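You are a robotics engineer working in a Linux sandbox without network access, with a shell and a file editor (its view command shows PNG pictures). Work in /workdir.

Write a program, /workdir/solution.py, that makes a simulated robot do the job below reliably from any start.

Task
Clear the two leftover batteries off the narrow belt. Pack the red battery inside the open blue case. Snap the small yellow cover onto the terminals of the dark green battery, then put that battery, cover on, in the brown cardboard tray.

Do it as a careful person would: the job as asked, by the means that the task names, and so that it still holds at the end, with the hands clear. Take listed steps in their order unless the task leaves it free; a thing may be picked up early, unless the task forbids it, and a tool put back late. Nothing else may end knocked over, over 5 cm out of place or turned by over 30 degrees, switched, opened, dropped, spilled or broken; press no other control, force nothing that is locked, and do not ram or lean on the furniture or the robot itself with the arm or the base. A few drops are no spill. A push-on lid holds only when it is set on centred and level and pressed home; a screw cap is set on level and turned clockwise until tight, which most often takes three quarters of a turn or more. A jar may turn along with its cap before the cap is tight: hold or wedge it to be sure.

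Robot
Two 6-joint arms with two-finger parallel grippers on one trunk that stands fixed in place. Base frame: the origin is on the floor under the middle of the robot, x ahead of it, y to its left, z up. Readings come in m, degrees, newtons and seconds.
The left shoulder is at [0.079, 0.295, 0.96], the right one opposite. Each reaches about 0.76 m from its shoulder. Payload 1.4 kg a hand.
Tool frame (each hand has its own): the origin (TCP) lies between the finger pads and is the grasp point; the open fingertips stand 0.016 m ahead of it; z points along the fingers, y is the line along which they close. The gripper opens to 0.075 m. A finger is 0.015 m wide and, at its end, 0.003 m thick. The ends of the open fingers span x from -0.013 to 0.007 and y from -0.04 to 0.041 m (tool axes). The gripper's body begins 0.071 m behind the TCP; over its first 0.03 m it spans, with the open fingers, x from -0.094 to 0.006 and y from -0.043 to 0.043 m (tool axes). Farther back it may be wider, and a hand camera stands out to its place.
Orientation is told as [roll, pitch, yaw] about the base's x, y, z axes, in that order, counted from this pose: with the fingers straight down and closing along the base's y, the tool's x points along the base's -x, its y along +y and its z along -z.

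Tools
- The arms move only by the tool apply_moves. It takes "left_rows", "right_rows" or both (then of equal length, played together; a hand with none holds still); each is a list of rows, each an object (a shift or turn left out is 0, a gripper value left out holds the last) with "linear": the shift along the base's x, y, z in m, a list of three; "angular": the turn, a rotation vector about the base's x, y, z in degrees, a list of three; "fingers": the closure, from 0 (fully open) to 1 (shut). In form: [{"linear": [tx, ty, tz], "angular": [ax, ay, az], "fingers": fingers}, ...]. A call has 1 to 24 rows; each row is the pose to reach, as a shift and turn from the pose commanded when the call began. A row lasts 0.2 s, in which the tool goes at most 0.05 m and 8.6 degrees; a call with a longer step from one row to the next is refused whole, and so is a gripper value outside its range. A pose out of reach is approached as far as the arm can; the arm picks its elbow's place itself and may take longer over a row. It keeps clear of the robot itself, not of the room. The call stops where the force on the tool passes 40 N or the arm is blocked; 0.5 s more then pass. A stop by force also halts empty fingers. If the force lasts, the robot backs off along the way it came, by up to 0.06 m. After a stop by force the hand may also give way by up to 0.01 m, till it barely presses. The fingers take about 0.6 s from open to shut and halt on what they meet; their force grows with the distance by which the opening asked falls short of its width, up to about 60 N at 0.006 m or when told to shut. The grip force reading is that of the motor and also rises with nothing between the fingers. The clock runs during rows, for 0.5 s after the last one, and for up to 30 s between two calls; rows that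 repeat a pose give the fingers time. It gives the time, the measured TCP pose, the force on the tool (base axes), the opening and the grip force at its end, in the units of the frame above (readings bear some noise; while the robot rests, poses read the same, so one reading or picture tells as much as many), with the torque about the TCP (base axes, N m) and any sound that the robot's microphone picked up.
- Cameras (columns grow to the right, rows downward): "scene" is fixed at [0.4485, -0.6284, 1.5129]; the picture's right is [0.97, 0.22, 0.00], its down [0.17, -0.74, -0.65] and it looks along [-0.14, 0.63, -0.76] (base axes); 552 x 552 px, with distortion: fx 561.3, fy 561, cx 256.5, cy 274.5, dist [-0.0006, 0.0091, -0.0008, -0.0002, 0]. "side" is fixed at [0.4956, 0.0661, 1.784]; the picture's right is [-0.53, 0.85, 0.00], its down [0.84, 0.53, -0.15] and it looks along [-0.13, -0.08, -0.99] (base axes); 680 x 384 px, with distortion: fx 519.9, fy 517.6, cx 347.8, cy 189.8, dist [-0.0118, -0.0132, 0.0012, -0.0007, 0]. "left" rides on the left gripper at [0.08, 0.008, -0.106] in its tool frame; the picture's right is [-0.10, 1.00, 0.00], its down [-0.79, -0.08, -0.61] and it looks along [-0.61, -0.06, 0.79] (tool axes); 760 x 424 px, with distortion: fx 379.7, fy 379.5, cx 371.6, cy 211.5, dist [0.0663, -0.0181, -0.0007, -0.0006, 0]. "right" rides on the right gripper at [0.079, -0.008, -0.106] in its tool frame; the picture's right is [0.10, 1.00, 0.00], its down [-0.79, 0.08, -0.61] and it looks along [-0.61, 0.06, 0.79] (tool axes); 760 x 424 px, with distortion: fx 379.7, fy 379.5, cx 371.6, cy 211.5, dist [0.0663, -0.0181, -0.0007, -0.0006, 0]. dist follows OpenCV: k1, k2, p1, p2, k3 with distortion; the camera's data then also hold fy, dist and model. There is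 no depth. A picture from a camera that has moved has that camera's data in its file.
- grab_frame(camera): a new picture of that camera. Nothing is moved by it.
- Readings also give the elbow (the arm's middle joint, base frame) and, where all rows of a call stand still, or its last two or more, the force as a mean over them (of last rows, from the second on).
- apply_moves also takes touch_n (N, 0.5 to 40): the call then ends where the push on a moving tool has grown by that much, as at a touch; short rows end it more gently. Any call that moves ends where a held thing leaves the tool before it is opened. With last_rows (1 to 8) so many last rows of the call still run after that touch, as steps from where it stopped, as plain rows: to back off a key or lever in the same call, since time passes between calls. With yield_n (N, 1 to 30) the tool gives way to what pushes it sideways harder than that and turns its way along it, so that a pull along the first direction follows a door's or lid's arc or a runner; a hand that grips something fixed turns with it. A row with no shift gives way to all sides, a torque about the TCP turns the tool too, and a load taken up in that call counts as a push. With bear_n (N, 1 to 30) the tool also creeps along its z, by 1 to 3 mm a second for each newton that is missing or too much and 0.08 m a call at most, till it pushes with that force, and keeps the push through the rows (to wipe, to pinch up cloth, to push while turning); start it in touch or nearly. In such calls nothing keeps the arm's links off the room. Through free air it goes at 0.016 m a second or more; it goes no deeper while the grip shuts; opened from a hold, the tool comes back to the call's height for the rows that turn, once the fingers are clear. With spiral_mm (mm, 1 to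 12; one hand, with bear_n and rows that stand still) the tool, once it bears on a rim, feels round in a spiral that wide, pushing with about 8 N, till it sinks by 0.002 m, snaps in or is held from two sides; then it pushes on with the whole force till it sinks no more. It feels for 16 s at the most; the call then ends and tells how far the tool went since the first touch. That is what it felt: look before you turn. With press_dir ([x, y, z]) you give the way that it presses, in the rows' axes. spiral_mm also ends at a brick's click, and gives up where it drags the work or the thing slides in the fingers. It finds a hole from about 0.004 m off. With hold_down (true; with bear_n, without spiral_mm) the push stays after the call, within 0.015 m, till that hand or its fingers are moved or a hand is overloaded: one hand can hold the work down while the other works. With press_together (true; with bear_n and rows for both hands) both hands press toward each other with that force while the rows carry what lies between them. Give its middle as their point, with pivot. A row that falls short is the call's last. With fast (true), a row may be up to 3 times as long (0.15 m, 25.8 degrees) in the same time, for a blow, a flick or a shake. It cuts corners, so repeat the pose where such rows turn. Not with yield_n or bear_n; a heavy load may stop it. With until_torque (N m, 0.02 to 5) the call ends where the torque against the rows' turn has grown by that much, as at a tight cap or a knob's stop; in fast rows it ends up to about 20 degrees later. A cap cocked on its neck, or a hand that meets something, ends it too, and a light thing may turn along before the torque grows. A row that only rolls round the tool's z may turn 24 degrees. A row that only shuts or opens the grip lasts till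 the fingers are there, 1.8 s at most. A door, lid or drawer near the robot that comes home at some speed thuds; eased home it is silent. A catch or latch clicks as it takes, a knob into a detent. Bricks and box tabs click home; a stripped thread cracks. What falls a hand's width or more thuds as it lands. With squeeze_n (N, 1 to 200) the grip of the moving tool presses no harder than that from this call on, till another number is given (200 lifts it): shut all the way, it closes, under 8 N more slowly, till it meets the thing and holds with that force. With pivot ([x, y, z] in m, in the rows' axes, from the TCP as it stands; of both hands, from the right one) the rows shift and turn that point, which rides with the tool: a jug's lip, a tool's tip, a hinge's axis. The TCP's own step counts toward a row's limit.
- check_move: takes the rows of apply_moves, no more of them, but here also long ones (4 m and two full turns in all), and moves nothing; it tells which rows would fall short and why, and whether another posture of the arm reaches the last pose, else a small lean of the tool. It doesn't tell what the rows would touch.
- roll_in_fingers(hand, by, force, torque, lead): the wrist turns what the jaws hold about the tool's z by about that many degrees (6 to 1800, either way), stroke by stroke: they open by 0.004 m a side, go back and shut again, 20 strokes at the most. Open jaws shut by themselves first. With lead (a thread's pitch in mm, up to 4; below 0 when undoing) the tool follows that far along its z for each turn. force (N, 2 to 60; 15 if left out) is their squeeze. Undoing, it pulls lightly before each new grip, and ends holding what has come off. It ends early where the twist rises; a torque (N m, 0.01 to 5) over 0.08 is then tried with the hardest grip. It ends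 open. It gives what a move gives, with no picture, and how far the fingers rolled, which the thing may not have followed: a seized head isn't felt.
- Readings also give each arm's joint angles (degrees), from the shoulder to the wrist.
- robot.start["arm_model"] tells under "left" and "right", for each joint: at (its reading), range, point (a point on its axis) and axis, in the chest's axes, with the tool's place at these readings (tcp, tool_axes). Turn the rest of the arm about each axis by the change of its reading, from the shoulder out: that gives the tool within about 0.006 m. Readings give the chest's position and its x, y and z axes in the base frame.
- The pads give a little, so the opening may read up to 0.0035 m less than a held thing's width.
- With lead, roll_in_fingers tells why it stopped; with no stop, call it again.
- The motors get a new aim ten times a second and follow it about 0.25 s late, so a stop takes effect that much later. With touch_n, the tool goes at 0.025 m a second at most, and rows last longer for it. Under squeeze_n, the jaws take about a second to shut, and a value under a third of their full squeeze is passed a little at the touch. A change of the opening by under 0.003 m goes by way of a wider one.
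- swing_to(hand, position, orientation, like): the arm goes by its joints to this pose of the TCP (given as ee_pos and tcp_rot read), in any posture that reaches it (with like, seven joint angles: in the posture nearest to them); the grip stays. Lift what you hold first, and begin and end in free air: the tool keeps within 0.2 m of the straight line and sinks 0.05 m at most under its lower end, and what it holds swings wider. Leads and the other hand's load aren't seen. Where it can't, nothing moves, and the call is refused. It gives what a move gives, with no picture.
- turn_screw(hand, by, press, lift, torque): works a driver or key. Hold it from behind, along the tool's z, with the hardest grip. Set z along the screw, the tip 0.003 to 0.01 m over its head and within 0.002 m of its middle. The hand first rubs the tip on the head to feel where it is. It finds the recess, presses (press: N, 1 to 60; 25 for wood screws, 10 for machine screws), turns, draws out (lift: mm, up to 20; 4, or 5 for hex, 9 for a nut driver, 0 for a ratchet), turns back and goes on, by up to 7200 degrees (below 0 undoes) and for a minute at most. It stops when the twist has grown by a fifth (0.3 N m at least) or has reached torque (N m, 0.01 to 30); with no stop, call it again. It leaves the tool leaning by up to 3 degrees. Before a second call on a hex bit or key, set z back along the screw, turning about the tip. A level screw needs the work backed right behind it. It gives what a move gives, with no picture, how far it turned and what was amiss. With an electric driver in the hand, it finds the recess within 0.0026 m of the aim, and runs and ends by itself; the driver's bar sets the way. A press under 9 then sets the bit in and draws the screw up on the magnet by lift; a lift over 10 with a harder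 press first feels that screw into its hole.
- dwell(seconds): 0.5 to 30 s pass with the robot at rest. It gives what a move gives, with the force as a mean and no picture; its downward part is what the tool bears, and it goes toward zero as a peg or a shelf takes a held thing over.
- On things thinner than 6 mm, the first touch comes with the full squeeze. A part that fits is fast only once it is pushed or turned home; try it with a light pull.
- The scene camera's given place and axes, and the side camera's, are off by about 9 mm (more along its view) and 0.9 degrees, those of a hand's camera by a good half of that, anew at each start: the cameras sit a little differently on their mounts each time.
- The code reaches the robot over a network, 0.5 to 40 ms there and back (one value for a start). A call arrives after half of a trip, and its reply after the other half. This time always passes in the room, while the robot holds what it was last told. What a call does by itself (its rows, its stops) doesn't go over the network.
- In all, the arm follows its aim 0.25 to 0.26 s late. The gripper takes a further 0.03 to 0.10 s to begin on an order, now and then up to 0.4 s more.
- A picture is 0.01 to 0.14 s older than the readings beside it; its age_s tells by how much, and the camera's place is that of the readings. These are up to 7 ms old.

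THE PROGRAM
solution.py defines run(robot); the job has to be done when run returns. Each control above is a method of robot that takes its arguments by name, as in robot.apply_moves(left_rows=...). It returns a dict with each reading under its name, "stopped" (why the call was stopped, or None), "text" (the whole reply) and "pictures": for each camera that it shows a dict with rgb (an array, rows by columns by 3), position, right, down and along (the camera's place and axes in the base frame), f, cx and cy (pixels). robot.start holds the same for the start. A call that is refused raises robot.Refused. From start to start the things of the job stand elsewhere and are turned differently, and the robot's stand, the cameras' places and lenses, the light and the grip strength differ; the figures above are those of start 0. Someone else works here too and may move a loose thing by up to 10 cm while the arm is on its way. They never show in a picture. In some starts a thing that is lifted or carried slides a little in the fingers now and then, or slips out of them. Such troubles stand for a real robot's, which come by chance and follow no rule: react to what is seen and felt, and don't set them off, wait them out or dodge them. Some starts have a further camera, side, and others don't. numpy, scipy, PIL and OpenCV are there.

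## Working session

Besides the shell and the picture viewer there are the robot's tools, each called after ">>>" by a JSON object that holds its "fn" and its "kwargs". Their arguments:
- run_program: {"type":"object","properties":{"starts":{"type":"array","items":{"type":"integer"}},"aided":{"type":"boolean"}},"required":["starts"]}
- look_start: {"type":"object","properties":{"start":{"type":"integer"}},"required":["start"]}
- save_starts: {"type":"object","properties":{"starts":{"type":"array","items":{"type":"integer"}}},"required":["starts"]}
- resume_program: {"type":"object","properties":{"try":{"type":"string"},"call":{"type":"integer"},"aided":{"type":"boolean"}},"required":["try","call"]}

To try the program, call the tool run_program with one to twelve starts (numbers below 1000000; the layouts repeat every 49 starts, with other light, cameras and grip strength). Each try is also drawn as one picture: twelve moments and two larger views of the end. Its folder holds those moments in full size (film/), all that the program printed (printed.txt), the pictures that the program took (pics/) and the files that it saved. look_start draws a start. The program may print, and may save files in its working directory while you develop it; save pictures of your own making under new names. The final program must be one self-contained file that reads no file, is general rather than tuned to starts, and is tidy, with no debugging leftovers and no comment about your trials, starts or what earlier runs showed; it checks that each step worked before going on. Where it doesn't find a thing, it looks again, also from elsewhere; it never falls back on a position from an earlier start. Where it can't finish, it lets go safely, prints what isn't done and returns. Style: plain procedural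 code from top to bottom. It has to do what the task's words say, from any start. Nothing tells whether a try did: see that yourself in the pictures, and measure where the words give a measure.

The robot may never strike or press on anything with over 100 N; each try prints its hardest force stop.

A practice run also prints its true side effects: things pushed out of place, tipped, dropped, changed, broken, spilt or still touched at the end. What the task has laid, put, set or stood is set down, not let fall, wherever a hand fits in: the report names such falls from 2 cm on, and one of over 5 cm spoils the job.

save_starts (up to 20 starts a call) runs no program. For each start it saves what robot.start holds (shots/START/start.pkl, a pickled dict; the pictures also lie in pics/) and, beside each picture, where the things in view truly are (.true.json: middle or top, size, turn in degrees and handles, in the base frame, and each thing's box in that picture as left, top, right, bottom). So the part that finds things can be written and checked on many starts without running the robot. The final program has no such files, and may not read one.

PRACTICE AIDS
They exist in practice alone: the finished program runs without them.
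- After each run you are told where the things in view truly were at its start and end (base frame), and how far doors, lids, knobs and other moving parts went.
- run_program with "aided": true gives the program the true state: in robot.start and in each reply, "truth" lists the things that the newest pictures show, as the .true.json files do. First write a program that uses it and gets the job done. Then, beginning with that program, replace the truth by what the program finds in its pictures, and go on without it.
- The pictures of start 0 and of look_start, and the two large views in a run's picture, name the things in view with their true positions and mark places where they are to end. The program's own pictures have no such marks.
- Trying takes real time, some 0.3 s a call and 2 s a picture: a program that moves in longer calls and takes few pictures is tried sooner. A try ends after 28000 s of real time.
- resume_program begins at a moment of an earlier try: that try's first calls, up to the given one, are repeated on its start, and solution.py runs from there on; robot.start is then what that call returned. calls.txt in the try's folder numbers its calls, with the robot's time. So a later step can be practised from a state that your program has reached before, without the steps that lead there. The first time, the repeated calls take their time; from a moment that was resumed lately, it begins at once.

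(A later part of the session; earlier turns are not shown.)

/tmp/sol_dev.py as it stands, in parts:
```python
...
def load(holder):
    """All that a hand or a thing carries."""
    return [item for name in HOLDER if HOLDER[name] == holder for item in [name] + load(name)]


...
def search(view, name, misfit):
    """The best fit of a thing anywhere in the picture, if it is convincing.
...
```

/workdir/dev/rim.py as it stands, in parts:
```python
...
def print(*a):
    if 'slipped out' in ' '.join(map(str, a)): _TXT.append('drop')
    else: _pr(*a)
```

```bash
cd /workdir; for r in 047 048 049 050 051; do echo == $r; ls runs/${r}_start482295; head -c 600 runs/${r}_start482295/printed.txt; wc -l runs/${r}_start482295/calls.txt; done; cat dev/foot.py; cat dev/drop.py dev/x5.py dev/x6.py dev/x7.py; ls dev
```

```text
== 047
calls.txt
film
film.png
pics
printed.txt
solution.py
{'stopped': None, 'left_ee_pos': [0.5261, -0.1036, 0.7659], 'left_tcp_rot': [2.8, -47.1, -93.8], 'left_ft_force': [3.9, -2.1, 3.6], 'left_torque': [0.05, 0.09, 0.02], 'left_opening': 0.0088, 'left_grasp_force': 0.0, 'left_joint angles': [33.9, 74.7, 0.0, 41.6, 32.7, 52.5, -48.0], 'left_elbow': [0.2879, 0.147, 1.0288], "left joints allow a turn about the tool's z of": [70.0, -20.0]}
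[('block battery', [0.572, 0.251, 0.748], None), ('blue battery case', None, None), ('used battery', [0.561, -0.011, 0.759], None), ('shipping tray', None, None), ('terminal cover', [0.52, -0.1, 0.741], None), ('shi65 runs/047_start482295/calls.txt
== 048
calls.txt
film
film.png
pics
printed.txt
solution.py
{'stopped': None, 'left_ee_pos': [0.519, -0.0985, 0.7679], 'left_tcp_rot': [1.2, -45.5, -92.4], 'left_ft_force': [0.6, -1.2, 0.6], 'left_torque': [0.06, 0.05, 0.08], 'left_opening': 0.0088, 'left_grasp_force': 0.0, 'left_joint angles': [34.1, 73.1, 0.0, 43.6, 34.1, 53.4, -48.0], 'left_elbow': [0.286, 0.147, 1.037]}
[('block battery', [0.572, 0.251, 0.748], None), ('blue battery case', None, None), ('used battery', [0.561, -0.011, 0.759], None), ('shipping tray', None, None), ('terminal cover', [0.52, -0.1, 0.741], None), ('shipping tray', [0.563, -0.234, 0.771], None), ('battery case', [0.585,60 runs/048_start482295/calls.txt
== 049
calls.txt
film
film.png
pics
printed.txt
solution.py
{'stopped': None, 'left_ee_pos': [0.5213, -0.099, 0.755], 'left_tcp_rot': [0.8, -45.8, -92.1], 'left_ft_force': [1.0, -0.4, 2.6], 'left_mean force': [-2.09, 1.37, 2.48], 'left_torque': [0.03, -0.03, 0.0], 'left_opening': 0.0, 'left_grasp_force': 23.0, 'left_joint angles': [33.9, 75.5, 0.0, 41.9, 33.5, 53.0, -48.0], 'left_elbow': [0.289, 0.1461, 1.026], "left joints allow a turn about the tool's z of": [70.0, -20.0]}
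[('block battery', [0.572, 0.251, 0.748], None), ('blue battery case', None, None), ('used battery', [0.561, -0.011, 0.759], None), ('shipping tray', None, None), ('terminal cover'66 runs/049_start482295/calls.txt
== 050
calls.txt
film
film.png
pics
printed.txt
solution.py
[[0.5192, -0.0983, 0.7664], [1.0, -45.8, -92.6], [-6.1, 3.3, 2.1], [33.9, 73.3, 0.0, 43.6, 33.9, 52.9, -48.3]]
60 runs/050_start482295/calls.txt
== 051
calls.txt
film
film.png
pics
printed.txt
solution.py
[[0.5257, -0.1012, 0.7669], [2.7, -46.7, -93.5], [-7.6, 4.1, 2.0], [33.8, 74.1, 0.0, 42.6, 32.6, 52.8, -48.0]]
62 runs/051_start482295/calls.txt


# ==== development logging ====
import pickle as _pk, time as _tm, traceback as _tb
np.set_printoptions(precision=1, suppress=True, linewidth=200)
_MAXPICS = 85; _LOG = []; _TXT = []; _SUM = []; _print = print
def print(*a):
    l = ' '.join(map(str, a)); _TXT.append(l)
    if l.startswith('Setback') and _TXT.count(l) > 4: raise RuntimeError('repeated ' + l)
    if any(w in l for w in ('deliver ->','cap ->','survey ->')): _SUM.append(l.replace(' ->','').replace('deliver ','').replace(' left ',':').replace(' upsets ',':'))
    if not l.lstrip().startswith('#') or "['" in l and 'stopped' not in l and 'heard: snap\'' not in l: _print(('#%d ' % len(_LOG) if '#' not in l[:5] else '') + l.strip()[-600:])
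class _Tap:
    def __init__(s, r): s.r = r; s.start = r.start; s.Refused = r.Refused; s.truth = {}; s.last = r.start
    def __getattr__(s, n):
        def f(**k):
            if sum(x[0] == 'grab_frame' for x in _LOG) > _MAXPICS: raise RuntimeError('picture budget')
            o = getattr(s.r, n)(**k)
            if n == 'grab_frame':
                s.truth = {t['name']: t for t in o.get('truth') or [] if 'centre' in t}
                _LOG.append((n, k, dict(o, pictures={c: {a: b for a, b in p.items() if a != 'rgb'} for c, p in o['pictures'].items()}), _pk.dumps((snapshot(), ARM, FOUND, np.int16(CLUTTER), CLICKS, FALLEN))))
            else:
                s.last = o; _LOG.append((n, k, dict(o), {h: ARM[h]['aim'].copy() for h in ARM}))
                extra = [l for l in o['text'].split('\n') if not l.startswith(('left_', 'right_', 'time', 'chest', 'right joints allow', 'left joints allow'))]
                if extra: print('   #%d' % len(_LOG), extra)
            return o
        return f
_examine = examine
def examine(hand, picture):
    c0 = tool_pose(hand); v = _examine(hand, picture)
    print('   #%d' % len(_LOG), hand[0], difference(tool_pose(hand), c0)[3:] * 1e3, _line(v))
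    return v
_N={'cover':'terminal cover','green':'used battery','red':'block battery','case':'battery case','tray':'shipping tray'}
def _p(T): return '(%.3f %.3f %.3f h%.0f t%.0f)'%(*T[:3,3],np.degrees(np.arctan2(-T[0,1],T[1,1])),-np.degrees(np.arcsin(T[2,0])))
def _wrap(n,before=None,after=None):
    g=globals()[n]
    def f(*a,**k):
        if before: print('#%d'%len(_LOG),n,before(*a,**k))
        r=g(*a,**k)
        if after: print('#%d'%len(_LOG),n,'->',after(r,*a,**k))
        return r
    globals()[n]=f
_wrap('best_grip',after=lambda r,name,*a:'%s %.1f %s w%.0f %s'%(name,r[0],r[1],r[3]*1e3,_p(pose_of(name)@r[2])))
_wrap('best_goal',after=lambda r,hand,name,*a:_p(bearing(hand,name,r)))
_m=lambda r,robot,hand,goal,*a:'%s tilt %.1f lag %.1f Fz %s'%(difference(tool_pose(hand),goal)[3:]*1e3,norm(difference(tool_pose(hand),goal)[:3])/DEG,(ARM[hand]['aim']-ARM[hand]['joints'])[1]/DEG,robot.last[hand+'_ft_force'][2])
_wrap('lower_to',after=_m);_wrap('touch_down',after=_m)
_wrap('grasp',after=lambda r,robot,name,*a:'opening %.1f'%(ARM[r]['opening']*1e3))
_wrap('deliver',after=lambda r,robot,name:'%s left %d'%(name,len(undone())));_wrap('cap',after=lambda r,*a:'left %d'%len(undone()));_wrap('survey',after=lambda r,*a:'upsets %d'%len(UPSETS))
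_run = run
def run(robot):
    t = _tm.process_time()
    try: _run(_Tap(robot))
    except Exception as e: print(' < '.join('%s:%d' % (f.name, f.lineno) for f in _tb.extract_tb(e.__traceback__)[::-1] if f.name != 'f'), repr(e))
    _print(*_SUM, '| calls', len(_LOG), 'pics', sum(x[0] == 'grab_frame' for x in _LOG), 'cpu %.0f' % (_tm.process_time() - t))
    if 'offline' not in robot.start: _pk.dump((dict(robot.start), _LOG), open('log.pkl', 'wb'))
    open('trace.txt', 'w').write('\n'.join(_TXT) + '\n')


# ==== development: self-inflicted drops and shifted beliefs ====
_travel = travel; _undone = undone
def undone(): return [s for s in _undone() if not (_SKIPRED and s[1] == 'red')]
def travel(robot, hand, goal):
    what = '+'.join(load(hand))
    if _DROPS and _DROPS[0][0] == what:
        _, part, height, tilt = _DROPS.pop(0); start = tool_pose(hand)
        mid = nudged(start, part * difference(goal, start))
        if height: mid = raised(mid, start[2, 3] + height * MM - mid[2, 3])
        _travel(robot, hand, mid @ turn(X, tilt * DEG))
        print('DROP', what)
        play(robot, hand, [{'fingers': float(1 - (ARM[hand]['opening'] + (16 if tilt else 6) * MM) / FULL_OPENING)}] * 4)
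        set_fingers(robot, hand, 0)
        feel_load(hand)
    _travel(robot, hand, goal)
_cap = cap
def cap(robot, name):
    if _DROPS and _DROPS[0][0] == 'green':
        spots = belt_spots(name, UPRIGHT)
        return move(robot, name, lambda: spots, name)
    _cap(robot, name)
_MAXPICS = 130; _SKIPRED = True; _DROPS = [('green', 0.0, 0, 30), ('cover', 0.3, 70, -25), ('green+cover', 0.3, 0, 25)]
_MAXPICS = 130; _SKIPRED = False; _DROPS = [('red', 0.4, 30, 55), ('green+cover', 0.3, 0, 25)]
_R = np.random.default_rng()
_MAXPICS = 130; _SKIPRED = True; _DROPS = [('green', _R.uniform(0, .5), _R.uniform(0, 40), _R.choice([-30, 30, 0]))]
ba.py
ba1.pkl
ba1.py
bench.py
cam.py
cl.py
common.py
crops.py
crops2.py
drop.py
dry.py
dry2.py
dry3.py
e1.py
e2.py
ed.py
err.py
err2.py
ff.py
fing.py
foot.py
g1.py
h0.py
hood.py
hook.py
k1.py
k2.py
kin.py
lag.py
lag2.py
lag3.py
lib.py
m.png
m1.png
m2.png
mk.py
mont.py
nh.py
pl.py
plan.py
pp.py
rim.py
rp.py
s1.py
s2.py
s3.py
s4.py
scan.py
seg.py
seq.py
show.py
showz.py
sn.py
st.py
t1.py
t10.py
t11.py
t12.py
t13.py
t14.py
t15.py
t16.py
t17.py
t18.py
t19.py
t2.py
t20.py
t21.py
t22.py
t23.py
t3.py
t4.py
t5.py
t6.py
t7.py
t8.py
t9.py
te1.py
te2.py
te3.py
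tr.py
tt.py
v.py
x1.py
x2.py
x3.py
x4.py
x5.py
x6.py
x7.py
xh.py
```

```bash
cd /workdir; head -30 runs/046_start482295/printed.txt; sed -n 95,175p runs/046_start482295/calls.txt | cut -c1-230
```

```text
Setback: the fingers have missed the cover
Setback: the cover is nowhere to be seen
Setback: the cover is nowhere to be seen
Setback: the cover is nowhere to be seen
Setback: the cover is nowhere to be seen
Setback: the cover is nowhere to be seen
Setback: the cover is nowhere to be seen
Setback: the cover is nowhere to be seen
Setback: the cover is nowhere to be seen
Setback: the cover is nowhere to be seen
Setback: the cover is nowhere to be seen
Setback: the cover is nowhere to be seen
Setback: the cover is nowhere to be seen
Setback: the cover is nowhere to be seen
Setback: the cover is nowhere to be seen
Setback: the cover is nowhere to be seen
Setback: the cover is nowhere to be seen
Setback: the cover is nowhere to be seen
Setback: the cover is nowhere to be seen
Setback: the cover is nowhere to be seen
Setback: the cover is nowhere to be seen
Setback: the cover is nowhere to be seen
Setback: the cover is nowhere to be seen
Not done: the cover is not on the green battery
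Not done: the green battery is not in the tray
95 135.2 s grab_frame
96 137.7 s apply_moves
97 137.7 s grab_frame
98 141.6 s apply_moves
99 145.1 s apply_moves
100 145.1 s grab_frame
101 147.5 s apply_moves
102 147.5 s grab_frame
103 149.9 s apply_moves
104 149.9 s grab_frame
105 152.8 s apply_moves
106 154.8 s apply_moves
107 154.8 s grab_frame
108 157.3 s apply_moves
109 157.3 s grab_frame
110 159.7 s apply_moves
111 159.7 s grab_frame
112 162.9 s apply_moves
113 166.6 s apply_moves
114 166.6 s grab_frame
115 169.0 s apply_moves
116 169.0 s grab_frame
117 171.4 s apply_moves
118 171.4 s grab_frame
119 173.9 s apply_moves
120 177.4 s apply_moves
121 177.4 s grab_frame
122 179.8 s apply_moves
123 179.8 s grab_frame
124 182.4 s apply_moves
125 182.4 s grab_frame
126 186.9 s apply_moves
127 191.1 s apply_moves
128 191.1 s grab_frame
129 194.0 s apply_moves
130 194.0 s grab_frame
131 196.6 s apply_moves
132 196.6 s grab_frame
133 197.8 s dwell
134 201.1 s apply_moves
135 201.1 s grab_frame
136 204.2 s apply_moves
137 204.2 s grab_frame
138 208.6 s apply_moves
139 208.6 s grab_frame
140 212.6 s apply_moves
141 214.8 s apply_moves
142 214.8 s grab_frame
143 217.0 s apply_moves
144 217.0 s grab_frame
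145 219.2 s apply_moves
146 219.2 s grab_frame
147 222.7 s apply_moves
148 226.0 s apply_moves
149 226.0 s grab_frame
150 228.6 s apply_moves
151 228.6 s grab_frame
152 231.2 s apply_moves
153 231.2 s grab_frame
154 233.2 s apply_moves
155 236.0 s apply_moves
156 236.0 s grab_frame
157 238.5 s apply_moves
158 238.5 s grab_frame
159 240.9 s apply_moves
160 240.9 s grab_frame
161 244.9 s apply_moves
162 248.6 s apply_moves
163 248.6 s grab_frame
164 250.9 s apply_moves
165 250.9 s grab_frame
166 253.5 s apply_moves
167 253.5 s grab_frame
168 256.3 s apply_moves
169 258.3 s apply_moves
170 258.3 s grab_frame
171 260.9 s apply_moves
172 260.9 s grab_frame
173 263.2 s apply_moves
174 263.2 s grab_frame
175 266.4 s apply_moves
```

```bash
cd /workdir; cat > dev/s5.py <<'E'
import glob,re,numpy as np
rib=[];other=[]
for f in sorted(glob.glob('/workdir/runs/0[2-9]*/trace.txt')):
    L=[l for l in open(f) if '->' in l]
    for i,l in enumerate(L):
        if 'touch_down ->' in l:
            v=[float(x) for x in re.search(r'\[(.*?)\]',l)[1].split()]
            nxt=L[i+1] if i+1<len(L) else ''
            (rib if 'grasp ->' in nxt else other).append((v,f[14:-10],l.strip()))
for name,a in(('rib',rib),('other',other)):
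    v=np.array([x[0] for x in a]);print(name,len(v))
    print(' lateral pct',np.percentile(np.hypot(v[:,0],v[:,1]),[50,90,95,99,100]).round(1))
    print(' height pct',np.percentile(v[:,2],[0,1,5,50,95,99,100]).round(1))
for x in sorted(rib,key=lambda x:-np.hypot(*x[0][:2]))[:8]: print(x[1:])
for x in sorted(rib,key=lambda x:-x[0][2])[:8]: print(x[1:])
for x in sorted(other,key=lambda x:-np.hypot(*x[0][:2]))[:12]: print(x[1:])
E
python3 dev/s5.py; cat dev/s2.py dev/s4.py
```

```text
rib 101
 lateral pct [1.4 2.9 3.3 4.1 4.3]
 height pct [-1.8 -1.8 -1.3  0.   1.5  1.8  2.3]
other 355
 lateral pct [ 0.8  2.5  3.6  6.4 10.8]
 height pct [-8.5 -4.1 -2.1  0.6 27.5 28.9 29.4]
('025_start10', '#130 touch_down -> [-4.1 -1.2 -0.3] tilt 1.9 lag 1.5 Fz 4.0')
('024_start6', '#293 touch_down -> [-3.9 -1.3  0.4] tilt 2.1 lag 1.3 Fz 3.8')
('042_start215', '#57 touch_down -> [-3.3  1.8 -0.5] tilt 1.1 lag 1.6 Fz 4.2')
('042_start204', '#135 touch_down -> [-2.6 -2.2  1.1] tilt 1.5 lag 1.2 Fz 3.4')
('027_start109', '#91 touch_down -> [-2.8 -1.9 -0.1] tilt 1.5 lag 1.4 Fz 3.9')
('025_start9', '#98 touch_down -> [-2.9  1.5  0.4] tilt 1.1 lag 1.5 Fz 3.9')
('027_start116', '#64 touch_down -> [-1.8  2.7 -0. ] tilt 1.1 lag 1.5 Fz 3.4')
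('020_start2', '#62 touch_down -> [ 2.3 -1.9  0.1] tilt 0.2 lag 1.6 Fz 3.7')
('032_start134', '#124 touch_down -> [-0.1  0.3  2.3] tilt 0.8 lag 1.1 Fz 2.9')
('032_start130', '#95 touch_down -> [0.5 0.5 1.8] tilt 0.2 lag 1.5 Fz 3.5')
('022_start6', '#165 touch_down -> [0.2 0.2 1.7] tilt 0.8 lag 1.3 Fz 3.7')
('023_start2', '#279 touch_down -> [-1.5  0.3  1.7] tilt 2.8 lag 1.5 Fz 3.7')
('027_start114', '#146 touch_down -> [1.5 0.5 1.6] tilt 0.6 lag 1.3 Fz 5.2')
('028_start126', '#66 touch_down -> [-1.5  0.1  1.5] tilt 0.9 lag 1.6 Fz 3.6')
('042_start203', '#86 touch_down -> [ 0.8 -0.1  1.4] tilt 0.3 lag 1.2 Fz 3.4')
('023_start8', '#89 touch_down -> [-1.8 -0.9  1.2] tilt 1.0 lag 1.6 Fz 3.6')
('022_start8', '#254 touch_down -> [ 9.6 -5.  28.5] tilt 2.7 lag 1.7 Fz 2.9')
('022_start8', '#269 touch_down -> [ 8.6 -5.1 25.5] tilt 2.0 lag 1.7 Fz 2.1')
('022_start8', '#41 touch_down -> [ 9.6  0.4 28.2] tilt 2.2 lag 1.6 Fz 4.3')
('042_start215', '#38 touch_down -> [ 3.  -5.8 27.8] tilt 1.2 lag 1.5 Fz 3.3')
('022_start8', '#55 touch_down -> [ 6.3  0.4 28.2] tilt 1.7 lag 1.6 Fz 2.9')
('022_start8', '#68 touch_down -> [ 5.3 -2.4 28.9] tilt 1.1 lag 1.5 Fz 3.9')
('022_start8', '#240 touch_down -> [ 4.9 -2.6 29. ] tilt 1.4 lag 1.7 Fz 2.7')
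('023_start6', '#254 touch_down -> [-5.3 -1.6  6.4] tilt 1.8 lag 3.0 Fz 4.1')
('027_start117', '#213 touch_down -> [-4.1  1.7  0.9] tilt 1.2 lag 1.4 Fz 3.8')
('022_start8', '#136 touch_down -> [ 3.8 -2.2 28.7] tilt 1.1 lag 1.6 Fz 4.1')
('022_start8', '#123 touch_down -> [ 3.7 -2.3 29.4] tilt 1.3 lag 1.5 Fz 2.5')
('022_start8', '#95 touch_down -> [ 3.9 -1.7 28.7] tilt 1.1 lag 1.6 Fz 3.6')
from lib import *
import os
S=module();from numpy.linalg import inv,norm
MM=.001;DEG=S.DEG;np.set_printoptions(precision=2,suppress=True,linewidth=200)
out=[]
for d in sorted(glob.glob('/workdir/runs/0[234]*_start*')):
    if not os.path.exists(d+'/log.pkl'): continue
    st,L=pickle.load(open(d+'/log.pkl','rb'))
    A={h:S.read_pose(st,h) for h in S.HANDS};prev=st
    for k,x in enumerate(L):
        name,args,rep=x[:3]
        if name=='swing_to' or not isinstance(rep,dict) or rep.get('stopped'): break
        if name!='apply_moves': continue
        h='left' if 'left_rows' in args else 'right';rows=args[h+'_rows'];r=rows[-1]
        a0=S.joints_for(h,A[h]);A[h]=S.nudged(A[h],np.r_[np.array(r.get('angular',[0,0,0]))*DEG,r.get('linear',[0,0,0])]);a1=S.joints_for(h,A[h])
        P0,P1=S.read_pose(prev,h),S.read_pose(rep,h);j0=S.joints_for(h,P0);j1=S.joints_for(h,P1)
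        out.append(dict(run=d[14:],k=k+1,h=h,n=len(rows),a0=a0/DEG,a1=a1/DEG,j0=j0/DEG,j1=j1/DEG,f='fingers' in r,d=(P1[:3,3]-P0[:3,3])/MM,z=P1[2,3],dt=rep['time']-prev['time'],q0=np.array(prev[h+'_joint angles']),q1=np.array(rep[h+'_joint angles']),rows=rows,op=rep[h+'_opening']));prev=rep
pickle.dump(out,open('/tmp/moves.pkl','wb'));print(len(out))
import pickle,numpy as np,sys
np.set_printoptions(precision=2,suppress=True,linewidth=200,floatmode='fixed',sign=' ')
M=pickle.load(open('/tmp/moves.pkl','rb'))
for r,a,b in [('032_start148',64,80),('028_start122',104,113),('028_start126',93,101)]:
    print(r)
    for m in M:
        if m['run']==r and a<=m['k']<=b: print(m['k'],m['n'],'%.1f'%m['dt'],'aim',m['a1'][1:5],'read',m['j1'][1:5],m['q1'][[1,3]]-[0,90],'lag',(m['a1']-m['j1'])[1:4],m['d'].round(1))
```

```bash
cd /workdir; cat > dev/s6.py <<'E'
import glob,re,numpy as np
A={}
for f in sorted(glob.glob('/workdir/runs/0[2-9]*/trace.txt')):
    L=[l for l in open(f) if '->' in l or 'Setback' in l];name=None
    for i,l in enumerate(L):
        if 'best_grip ->' in l: name=l.split()[3]
        nxt=L[i+1] if i+1<len(L) else ''
        if 'lower_to ->' in l and ('grasp ->' in nxt or 'missed' in nxt):
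            v=[float(x) for x in re.search(r'\[(.*?)\]',l)[1].split()]
            A.setdefault(name+(' missed' if 'missed' in nxt else ''),[]).append((v,f[14:-10],l.strip()))
for name,a in A.items():
    v=np.array([x[0] for x in a]);print(name,len(v))
    print(' lateral pct',np.percentile(np.hypot(v[:,0],v[:,1]),[50,90,95,99,100]).round(1))
    print(' height pct',np.percentile(v[:,2],[0,1,5,50,95,99,100]).round(1))
    for x in sorted(a,key=lambda x:-x[0][2])[:4]: print('  ',x[1:])
E
python3 dev/s6.py
```

```text
red 152
 lateral pct [0.7 1.1 1.1 1.2 1.2]
 height pct [-2.1 -2.  -1.7 -0.1  1.1  1.2  1.2]
   ('032_start147', '#43 lower_to -> [-0.9  0.   1.2] tilt 0.3 lag 0.6 Fz 0.6')
   ('038_start144', '#83 lower_to -> [-0.8 -0.7  1.2] tilt 1.7 lag 0.5 Fz 0.1')
   ('039_start144', '#50 lower_to -> [-0.8 -0.7  1.2] tilt 0.2 lag 1.0 Fz 0.9')
   ('040_start131', '#21 lower_to -> [ 0.1 -0.1  1.2] tilt 0.1 lag 1.0 Fz 1.4')
green 176
 lateral pct [0.7 1.  1.1 1.2 1.6]
 height pct [-5.8 -4.  -3.2 -0.3  1.1  1.3  6.1]
   ('024_start6', '#400 lower_to -> [1.6 0.2 6.1] tilt 0.5 lag 1.7 Fz 4.4')
   ('025_start9', '#224 lower_to -> [0.8 0.4 1.5] tilt 0.4 lag 2.0 Fz 3.8')
   ('023_start6', '#88 lower_to -> [-1.1 -0.2  1.2] tilt 0.4 lag 0.3 Fz 1.6')
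   ('024_start15', '#126 lower_to -> [-1.1  0.2  1.2] tilt 0.2 lag 0.9 Fz 2.4')
cover 8
 lateral pct [0.7 1.2 1.3 1.4 1.5]
 height pct [-0.1 -0.   0.2  1.2  1.3  1.4  1.4]
   ('024_start6', '#216 lower_to -> [-0.4 -1.4  1.4] tilt 0.8 lag 1.7 Fz 4.7')
   ('024_start15', '#93 lower_to -> [0.1 0.3 1.2] tilt 0.1 lag 1.1 Fz 2.8')
   ('024_start22', '#74 lower_to -> [-0.  -0.1  1.2] tilt 0.3 lag 0.7 Fz 2.2')
   ('024_start6', '#353 lower_to -> [0.  0.6 1.2] tilt 0.2 lag 1.2 Fz 1.9')
red missed 9
 lateral pct [1.  2.  2.  2.1 2.1]
 height pct [-0.8 -0.8 -0.6  0.5 13.5 13.7 13.7]
   ('040_start146', '#53 lower_to -> [ 0.9 -1.7 13.7] tilt 0.3 lag 2.2 Fz 6.9')
   ('040_start131', '#54 lower_to -> [-1.8  1.1 13.2] tilt 0.3 lag 2.2 Fz 5.5')
   ('036_start140', '#63 lower_to -> [ 1.  -0.3  0.9] tilt 0.5 lag 0.5 Fz 1.6')
   ('036_start140', '#256 lower_to -> [ 0.1 -0.2  0.6] tilt 0.2 lag 0.5 Fz 1.7')
green missed 2
 lateral pct [3.6 5.8 6.1 6.3 6.3]
 height pct [-0.2  0.2  1.7 18.8 35.9 37.4 37.8]
   ('027_start117', '#222 lower_to -> [-5.2 -3.6 37.8] tilt 0.9 lag 1.8 Fz 1.5')
   ('042_start196', '#80 lower_to -> [ 0.5 -0.7 -0.2] tilt 0.3 lag 0.6 Fz 2.1')
```

```bash
cd /workdir; for r in 047 049 050 051; do echo == $r; wc -l runs/${r}_start482295/solution.py; tail -12 runs/${r}_start482295/solution.py; tail -3 runs/${r}_start482295/calls.txt; done; cat dev/s3.py; ls -la /tmp/moves.pkl
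```

```text
== 047
6 runs/047_start482295/solution.py
def run(robot):
    s = robot.start
    print({k: s[k] for k in s if k.startswith('left') or k in ('heard', 'stopped')})
    r = robot.grab_frame(camera="left")
    print([(t.get('name'), t.get('centre'), t.get('turn')) for t in r['truth']] if isinstance(r['truth'], list) else {k: v.get('centre') for k, v in r['truth'].items()})
    robot.grab_frame(camera="scene")
63 81.3 s apply_moves
64 81.3 s grab_frame
65 81.4 s grab_frame
== 049
6 runs/049_start482295/solution.py
def run(robot):
    s = robot.start
    print({k: s[k] for k in s if k.startswith('left') or k in ('heard', 'stopped')})
    r = robot.grab_frame(camera="left")
    print([(t.get('name'), t.get('centre'), t.get('turn')) for t in r['truth']] if isinstance(r['truth'], list) else {k: v.get('centre') for k, v in r['truth'].items()})
    robot.grab_frame(camera="scene")
64 82.7 s apply_moves
65 82.7 s grab_frame
66 82.7 s grab_frame
== 050
4 runs/050_start482295/solution.py
def run(robot):
    s = robot.start
    print([s['left_' + k] for k in ('ee_pos', 'tcp_rot', 'ft_force', 'joint angles')])
    robot.grab_frame(camera="left")
58 75.9 s grab_frame
59 77.2 s apply_moves
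60 77.2 s grab_frame
== 051
4 runs/051_start482295/solution.py
def run(robot):
    s = robot.start
    print([s['left_' + k] for k in ('ee_pos', 'tcp_rot', 'ft_force', 'joint angles')])
    robot.grab_frame(camera="left")
60 78.1 s apply_moves
61 79.0 s apply_moves
62 79.0 s grab_frame
import pickle,numpy as np
np.set_printoptions(precision=2,suppress=True,linewidth=200)
M=pickle.load(open('/tmp/moves.pkl','rb'))
st=[m for m in M if not m['f'] and abs(m['a1'][2]-m['a0'][2])<.01 and m['n']<=4]
print(len(st),'steers')
ex=np.array([abs(m['j1']-m['j0'])-abs(m['a1']-m['a0']) for m in st]);print(np.percentile(ex,[50,90,99,99.9,100],axis=0))
for i in np.argsort(-ex[:,2])[:10]:
    m=st[i];print(m['run'],m['k'],'elbow %.0f'%m['j0'][2],'da',m['a1']-m['a0'],'dj',m['j1']-m['j0'],'lag',(m['a1']-m['j1'])[1:4],m['d'])
print()
lat=np.array([np.hypot(*m['d'][:2]) for m in st]);print(np.percentile(lat,[50,90,99,99.9]))
-rw-r--r-- 1 agent agent 13515237 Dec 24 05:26 /tmp/moves.pkl
```

```bash
cd /workdir; cat > dev/s7.py <<'E'
import pickle,numpy as np
np.set_printoptions(precision=1,suppress=True,linewidth=200,floatmode='fixed',sign=' ')
M=pickle.load(open('/tmp/moves.pkl','rb'))
st=[m for m in M if not m['f'] and abs(m['a1'][2]-m['a0'][2])<.01 and m['n']<=5]
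e=np.array([m['j0'][2] for m in st]);w=np.array([m['a1'][3]-m['a0'][3] for m in st]);s=np.array([m['a1'][1]-m['a0'][1] for m in st]);de=np.array([m['j1'][2]-m['j0'][2] for m in st])
for lo,hi in[(-60,-50),(-50,-45),(-45,-40),(-40,-30),(-30,-15),(-15,70)]:
    k=(e>=lo)&(e<hi)
    out=[]
    for a,b in[(-9,-1),(-1,-.5),(-.5,0),(0,.5),(.5,1),(1,9)]:
        q=k&(w>=a)&(w<b);out.append('%4d %5.2f %4.0f%%'%(q.sum(),de[q].mean() if q.any() else 0,100*(abs(de[q])>.4).mean() if q.any() else 0))
    print(lo,hi,'|'.join(out))
for i in np.argsort(-abs(de))[:14]:
    m=st[i];print(m['run'][:12],m['k'],'e%.0f'%m['j0'][2],'n',m['n'],'dt %.1f'%m['dt'],'da',(m['a1']-m['a0']),'dj',(m['j1']-m['j0']),'lag0',(m['a0']-m['j0'])[1:4],'lag',(m['a1']-m['j1'])[1:4],m['d'])
E
python3 dev/s7.py
```

```text
-60 -50    9 -0.95   89%|  16 -0.15   81%|  36  0.23   42%|  21  0.16   52%|   4  0.32   75%|   9  1.14   78%
-50 -45   16 -0.42   56%|  44 -0.19   61%|  99  0.01   39%|  23  0.11   57%|   6  0.69   83%|  12  0.36   58%
-45 -40   13 -0.57   46%|  50 -0.15   42%| 100  0.07   39%|  29  0.15   38%|   7  0.45   29%|   0  0.00    0%
-40 -30   36 -0.38   39%| 144 -0.10   24%| 510  0.05   19%| 114  0.07   32%|  34  0.16   21%|   5  0.62   60%
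-30 -15   33 -0.40   42%| 315 -0.03   11%| 910  0.04   11%| 201  0.04   10%|  41  0.10   12%|  21 -0.01   48%
-15 70   60 -0.05    7%| 570  0.03    5%|1460  0.03    4%| 251  0.01    4%|  34  0.04    9%|  10  0.08   10%
032_start148 73 e-56 n 4 dt 1.4 da [-0.1 -0.0 -0.0  2.5 -0.1  0.2] dj [-0.0 -0.4  3.7  0.2 -0.1  0.1] lag0 [-0.4  2.0 -1.2] lag [-0.1 -1.7  1.1] [-12.8  -9.1 -13.3]
032_start148 72 e-53 n 3 dt 1.1 da [-0.2  0.4  0.0 -1.0 -0.0  0.1] dj [-0.1  1.5 -3.6  1.1 -0.0 -0.0] lag0 [ 0.7 -1.6  1.0] lag [-0.4  2.0 -1.2] [ 6.1  3.1  3.2]
028_start122 109 e-55 n 2 dt 1.0 da [-0.1  0.0  0.0 -0.7 -0.0  0.5] dj [-0.1  1.9 -3.0  1.3  0.1 -0.1] lag0 [ 1.2 -0.7  0.3] lag [-0.7  2.3 -1.8] [ 1.6  0.6 -3.6]
032_start148 74 e-52 n 5 dt 1.5 da [-0.1 -0.0 -0.0 -2.8  0.0 -0.3] dj [-0.1  0.3 -2.4 -1.1  0.0 -0.0] lag0 [-0.1 -1.7  1.1] lag [-0.4  0.7 -0.6] [ 11.9   7.5   7.8]
038_start145 63 e-42 n 3 dt 1.1 da [ 0.1 -0.0 -0.0 -1.2  0.1 -0.1] dj [ 0.0  1.6 -2.2  0.2  0.2 -0.1] lag0 [ 1.8 -1.3  0.4] lag [ 0.2  0.9 -1.1] [ 5.2  0.6 -3.8]
027_start104 106 e-53 n 2 dt 0.9 da [-0.0 -0.2 -0.0  1.3 -0.1 -0.3] dj [-0.0 -0.5  2.1 -0.7  0.0  0.1] lag0 [ 0.3  0.6 -0.7] lag [ 0.7 -1.5  1.3] [-3.2 -4.4 -5.8]
024_start2 179 e-51 n 2 dt 0.9 da [ 0.0 -0.1  0.0 -0.8 -0.0  0.1] dj [ 0.0 -1.2  1.8 -1.9 -0.1  0.1] lag0 [-2.2  2.2 -1.5] lag [-1.1  0.4 -0.4] [ 2.6  1.9  1.8]
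038_start144 79 e-49 n 3 dt 1.3 da [ 0.1  0.6 -0.0 -1.1 -0.1 -0.0] dj [ 0.1  0.8 -1.8  0.1 -0.4 -0.1] lag0 [ 0.6 -1.3  0.7] lag [ 0.4  0.5 -0.6] [ 5.4 -0.1  0.9]
020_start0 109 e-44 n 4 dt 1.3 da [-0.2  0.1 -0.0 -2.3  0.3  1.0] dj [-0.0  0.5 -1.7 -0.6  0.3  0.7] lag0 [ 0.6 -1.7  1.2] lag [ 0.2  0.0 -0.4] [ 7.1  6.9  4.9]
028_start126 97 e-30 n 3 dt 1.1 da [ 0.0  0.1  0.0 -1.1  0.0 -0.1] dj [ 0.1  0.1 -1.7 -0.7  0.1  0.0] lag0 [-0.1 -1.0 -0.5] lag [-0.1  0.7 -0.9] [ 9.3  7.2  7.0]
032_start134 84 e-52 n 2 dt 0.9 da [ 0.1 -0.1 -0.0 -0.9 -0.0 -0.1] dj [-0.0  0.1 -1.7  0.1 -0.0 -0.1] lag0 [ 0.3 -1.2  0.5] lag [ 0.1  0.5 -0.5] [ 6.4  3.6  6.3]
032_start199 20 e-42 n 2 dt 0.9 da [ 0.0 -0.0 -0.0  0.9 -0.1 -0.1] dj [ 0.0 -0.3  1.7 -0.6 -0.1  0.0] lag0 [ 0.8  0.5 -0.4] lag [ 1.0 -1.2  1.2] [-4.8  1.8 -4.9]
027_start98 19 e-22 n 3 dt 1.3 da [-0.1  0.4  0.0 -1.6  0.1  0.1] dj [-0.0  1.1 -1.7 -0.3  0.1  0.1] lag0 [ 1.3 -1.6  1.1] lag [ 0.5  0.1 -0.2] [ 6.3 -3.5 -2.3]
032_start134 83 e-54 n 4 dt 1.5 da [ 0.0  1.1 -0.0 -0.7 -0.0 -0.2] dj [-0.0  0.3  1.7 -2.0  0.0  0.1] lag0 [-0.6  0.5 -0.7] lag [ 0.3 -1.2  0.5] [-0.3 -0.5 -9.7]
```

```bash
cd /workdir; cat > dev/s8.py <<'E'
import glob,re,numpy as np
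A=[]
for f in sorted(glob.glob('/workdir/runs/0[2-9]*/trace.txt')):
    L=[l for l in open(f) if '->' in l or 'Setback' in l or 'snap' in l];name=None
    for i,l in enumerate(L):
        if 'best_grip ->' in l: name=l.split()[3]+l.split()[6]
        nxt=L[i+1] if i+1<len(L) else ''
        if 'touch_down ->' in l and name=='coverw3' and 'grasp ->' not in nxt and 'missed' not in nxt:
            v=[float(x) for x in re.search(r'\[(.*?)\]',l)[1].split()]
            A.append((v,f[14:-10],l.strip(),'snap' in nxt and 'Setback' not in nxt or 'snap' in L[i-1]))
print(len(A),sum(x[3] for x in A))
for x in sorted(A,key=lambda x:-np.hypot(*x[0][:2]))[:16]: print('  ',x[1:])
print()
for x in A:
    if not x[3]: print('  ',x[1:])
E
python3 dev/s8.py
```

```text
100 77
   ('023_start2', '#383 touch_down -> [-3.5  1.4 -1.6] tilt 1.3 lag 1.6 Fz 4.3', False)
   ('027_start114', '#170 touch_down -> [2.9 2.4 1.7] tilt 0.6 lag 1.7 Fz 3.0', True)
   ('023_start2', '#610 touch_down -> [ 2.6 -1.2 -1.1] tilt 1.2 lag 0.5 Fz 4.6', False)
   ('023_start2', '#674 touch_down -> [ 2.3 -0.9  0.1] tilt 0.9 lag 1.2 Fz 5.3', False)
   ('023_start2', '#585 touch_down -> [ 1.8 -1.3 -0.2] tilt 1.2 lag 1.1 Fz 2.8', False)
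   ('027_start112', '#102 touch_down -> [1.8 0.7 0.5] tilt 0.3 lag 1.3 Fz 2.8', True)
   ('024_start22', '#141 touch_down -> [ 1.5 -1.1  0.1] tilt 1.2 lag 1.1 Fz 2.9', True)
   ('032_start131', '#85 touch_down -> [-1.1 -1.3  0. ] tilt 1.4 lag 1.7 Fz 2.6', True)
   ('023_start2', '#703 touch_down -> [ 1.5 -0.6 -0.9] tilt 1.3 lag 1.3 Fz 3.3', False)
   ('027_start101', '#123 touch_down -> [-1.6 -0.2 -1. ] tilt 1.4 lag 1.5 Fz 3.3', True)
   ('023_start2', '#257 touch_down -> [-1.4  0.8 -2. ] tilt 0.9 lag 1.5 Fz 4.9', False)
   ('024_start2', '#144 touch_down -> [ 1.4 -0.7  0.1] tilt 0.7 lag 1.6 Fz 3.2', True)
   ('026_start66', '#118 touch_down -> [ 1.2 -1.  -0.3] tilt 0.9 lag 0.9 Fz 3.6', True)
   ('023_start2', '#514 touch_down -> [-1.2  0.9 -1.6] tilt 1.0 lag 1.5 Fz 3.7', False)
   ('023_start2', '#727 touch_down -> [ 1.2 -0.9 -1.9] tilt 0.7 lag 1.5 Fz 3.6', False)
   ('032_start132', '#85 touch_down -> [ 0.6  1.3 -0.3] tilt 0.5 lag 1.5 Fz 3.9', True)

   ('023_start2', '#183 touch_down -> [-0.4 -0.1 -0.1] tilt 1.4 lag 1.5 Fz 3.1', False)
   ('023_start2', '#209 touch_down -> [ 0.1 -0.2  0.2] tilt 1.9 lag 1.6 Fz 4.6', False)
   ('023_start2', '#234 touch_down -> [ 0.1 -0.3 -0.3] tilt 0.9 lag 1.4 Fz 3.4', False)
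   ('023_start2', '#257 touch_down -> [-1.4  0.8 -2. ] tilt 0.9 lag 1.5 Fz 4.9', False)
   ('023_start2', '#308 touch_down -> [ 1.3 -0.2  0.7] tilt 0.3 lag 1.5 Fz 3.6', False)
   ('023_start2', '#337 touch_down -> [ 0.2 -0.1  0.1] tilt 1.5 lag 1.3 Fz 2.8', False)
   ('023_start2', '#360 touch_down -> [ 0.1  0.2 -0.2] tilt 0.4 lag 1.5 Fz 2.6', False)
   ('023_start2', '#383 touch_down -> [-3.5  1.4 -1.6] tilt 1.3 lag 1.6 Fz 4.3', False)
   ('023_start2', '#441 touch_down -> [ 1.2 -0.   1.4] tilt 0.9 lag 1.4 Fz 2.9', False)
   ('023_start2', '#467 touch_down -> [ 0.7 -0.4  0.5] tilt 1.4 lag 1.6 Fz 2.6', False)
   ('023_start2', '#491 touch_down -> [-1.  -0.2 -0.6] tilt 1.3 lag 1.3 Fz 2.6', False)
   ('023_start2', '#514 touch_down -> [-1.2  0.9 -1.6] tilt 1.0 lag 1.5 Fz 3.7', False)
   ('023_start2', '#558 touch_down -> [-0.1 -0.5 -0.3] tilt 1.2 lag 1.4 Fz 3.0', False)
   ('023_start2', '#585 touch_down -> [ 1.8 -1.3 -0.2] tilt 1.2 lag 1.1 Fz 2.8', False)
   ('023_start2', '#610 touch_down -> [ 2.6 -1.2 -1.1] tilt 1.2 lag 0.5 Fz 4.6', False)
   ('023_start2', '#631 touch_down -> [-0.6  1.  -1.8] tilt 1.5 lag 1.4 Fz 3.7', False)
   ('023_start2', '#674 touch_down -> [ 2.3 -0.9  0.1] tilt 0.9 lag 1.2 Fz 5.3', False)
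   ('023_start2', '#703 touch_down -> [ 1.5 -0.6 -0.9] tilt 1.3 lag 1.3 Fz 3.3', False)
   ('023_start2', '#727 touch_down -> [ 1.2 -0.9 -1.9] tilt 0.7 lag 1.5 Fz 3.6', False)
   ('028_start126', '#89 touch_down -> [-0.8 -0.4  1. ] tilt 1.5 lag 1.4 Fz 2.9', False)
   ('030_start130', '#162 touch_down -> [-0.7  0.6  2.5] tilt 1.7 lag 1.4 Fz 4.4', False)
   ('030_start130', '#187 touch_down -> [-0.1  0.1  1.7] tilt 1.3 lag 1.3 Fz 5.1', False)
   ('032_start134', '#152 touch_down -> [-0.1  0.1  1.3] tilt 1.0 lag 1.6 Fz 4.1', False)
```

```bash
cd /workdir; grep -c nowhere runs/0[2-9]*/printed.txt | grep -v ':0'; grep -n "def floor_under" -A16 src/c_vision.py; grep -n "def belt_middle" -A6 src/c_vision.py; grep -n "def examine" -A70 src/c_vision.py; cat dev/ed.py
```

```text
runs/025_start10/printed.txt:3
runs/038_start144/printed.txt:4
runs/046_start482295/printed.txt:22
236:def floor_under(name, point):
237-    """The height of what a thing at this point would stand on."""
238-    for box, (half, floor) in INSIDE.items():
239-        if name not in INSIDE and box in ANCHOR and (abs(carried(inv(pose_of(box)), point)[0, :2]) < half).all():
240-            return BELT_Z + floor
241-    return BELT_Z
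242-
243-
244-def belt_middle():
245-    """Roughly how far ahead the narrow belt runs, going by the things on it."""
246-    return np.median([pose_of(name)[0, 3] for name in ANCHOR] or [0.5])
247-
248-
249-def gap_guesses(view):
250-    """The pose of the longest dark slit that runs between two belts behind the things, if there is one."""
251-    lines = shift(grid(belt_middle() + np.arange(0, 0.2, 0.002), [0], [BELT_Z + BELT_NAP]))
252-    lines = lines[:, None] @ turn(Z, np.arange(-10, 11) * DEG)
244:def belt_middle():
245-    """Roughly how far ahead the narrow belt runs, going by the things on it."""
246-    return np.median([pose_of(name)[0, 3] for name in ANCHOR] or [0.5])
247-
248-
249-def gap_guesses(view):
250-    """The pose of the longest dark slit that runs between two belts behind the things, if there is one."""
425:def examine(hand, picture):
426-    """Learn all that one picture of a hand's camera tells.
427-
428-    Where it contradicts what was known, the arm is suspected first, and only then the things.
429-    """
430-    view = prepare(hand, picture)
431-    held = load(hand)
432-    known = snapshot()
433-    for looseness in (1, 5):
434-        restore(known)
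435-        forget((hand, "play"), looseness * ARM_DOUBT["play"])
436-        view.update(puzzling=False, clear=np.ones(view["belt"].shape, bool))
437-        if held:
438-            loosen(held[0], looseness * SLIDE[held[0]])
439-        else:
440-            observe(view, "fingers")
441-        view["clear"] = past_the_hand(view)
442-        view["seen"] = {name for name in held if observe(view, name)}
443-        for name in held:
444-            view["clear"] &= ~silhouette(view, expected(hand, name)[0], SHAPE[name], 2)
445-        for name in SHAPE:
446-            if name not in held and observe(view, name):
447-                view["seen"].add(name)
448-            if name in INSIDE and name in view["seen"] | FOUND:
449-                peer_into(view, name)
450-            if name == "green" and name in view["seen"] - set(held) and toppled(name):
451-                tell_ends(view)
452-            if name == "cover" and name in view["seen"] and snapped() and not (HOLDER["cover"] or HOLDER["green"]):
453-                rejoin(view)
454-        if not view["puzzling"]:
455-            break
456-    else:
457-        UPSETS.append("a puzzling picture")
458-    FOUND.update(view["seen"])
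459-    note_clutter(view)
460-    return view
461-
462-
def sub(f,a,b):
    f=f if '/' in f else '/workdir/src/'+f
    s=open(f).read();assert s.count(a)==1,(f,a,s.count(a));open(f,'w').write(s.replace(a,b))
```

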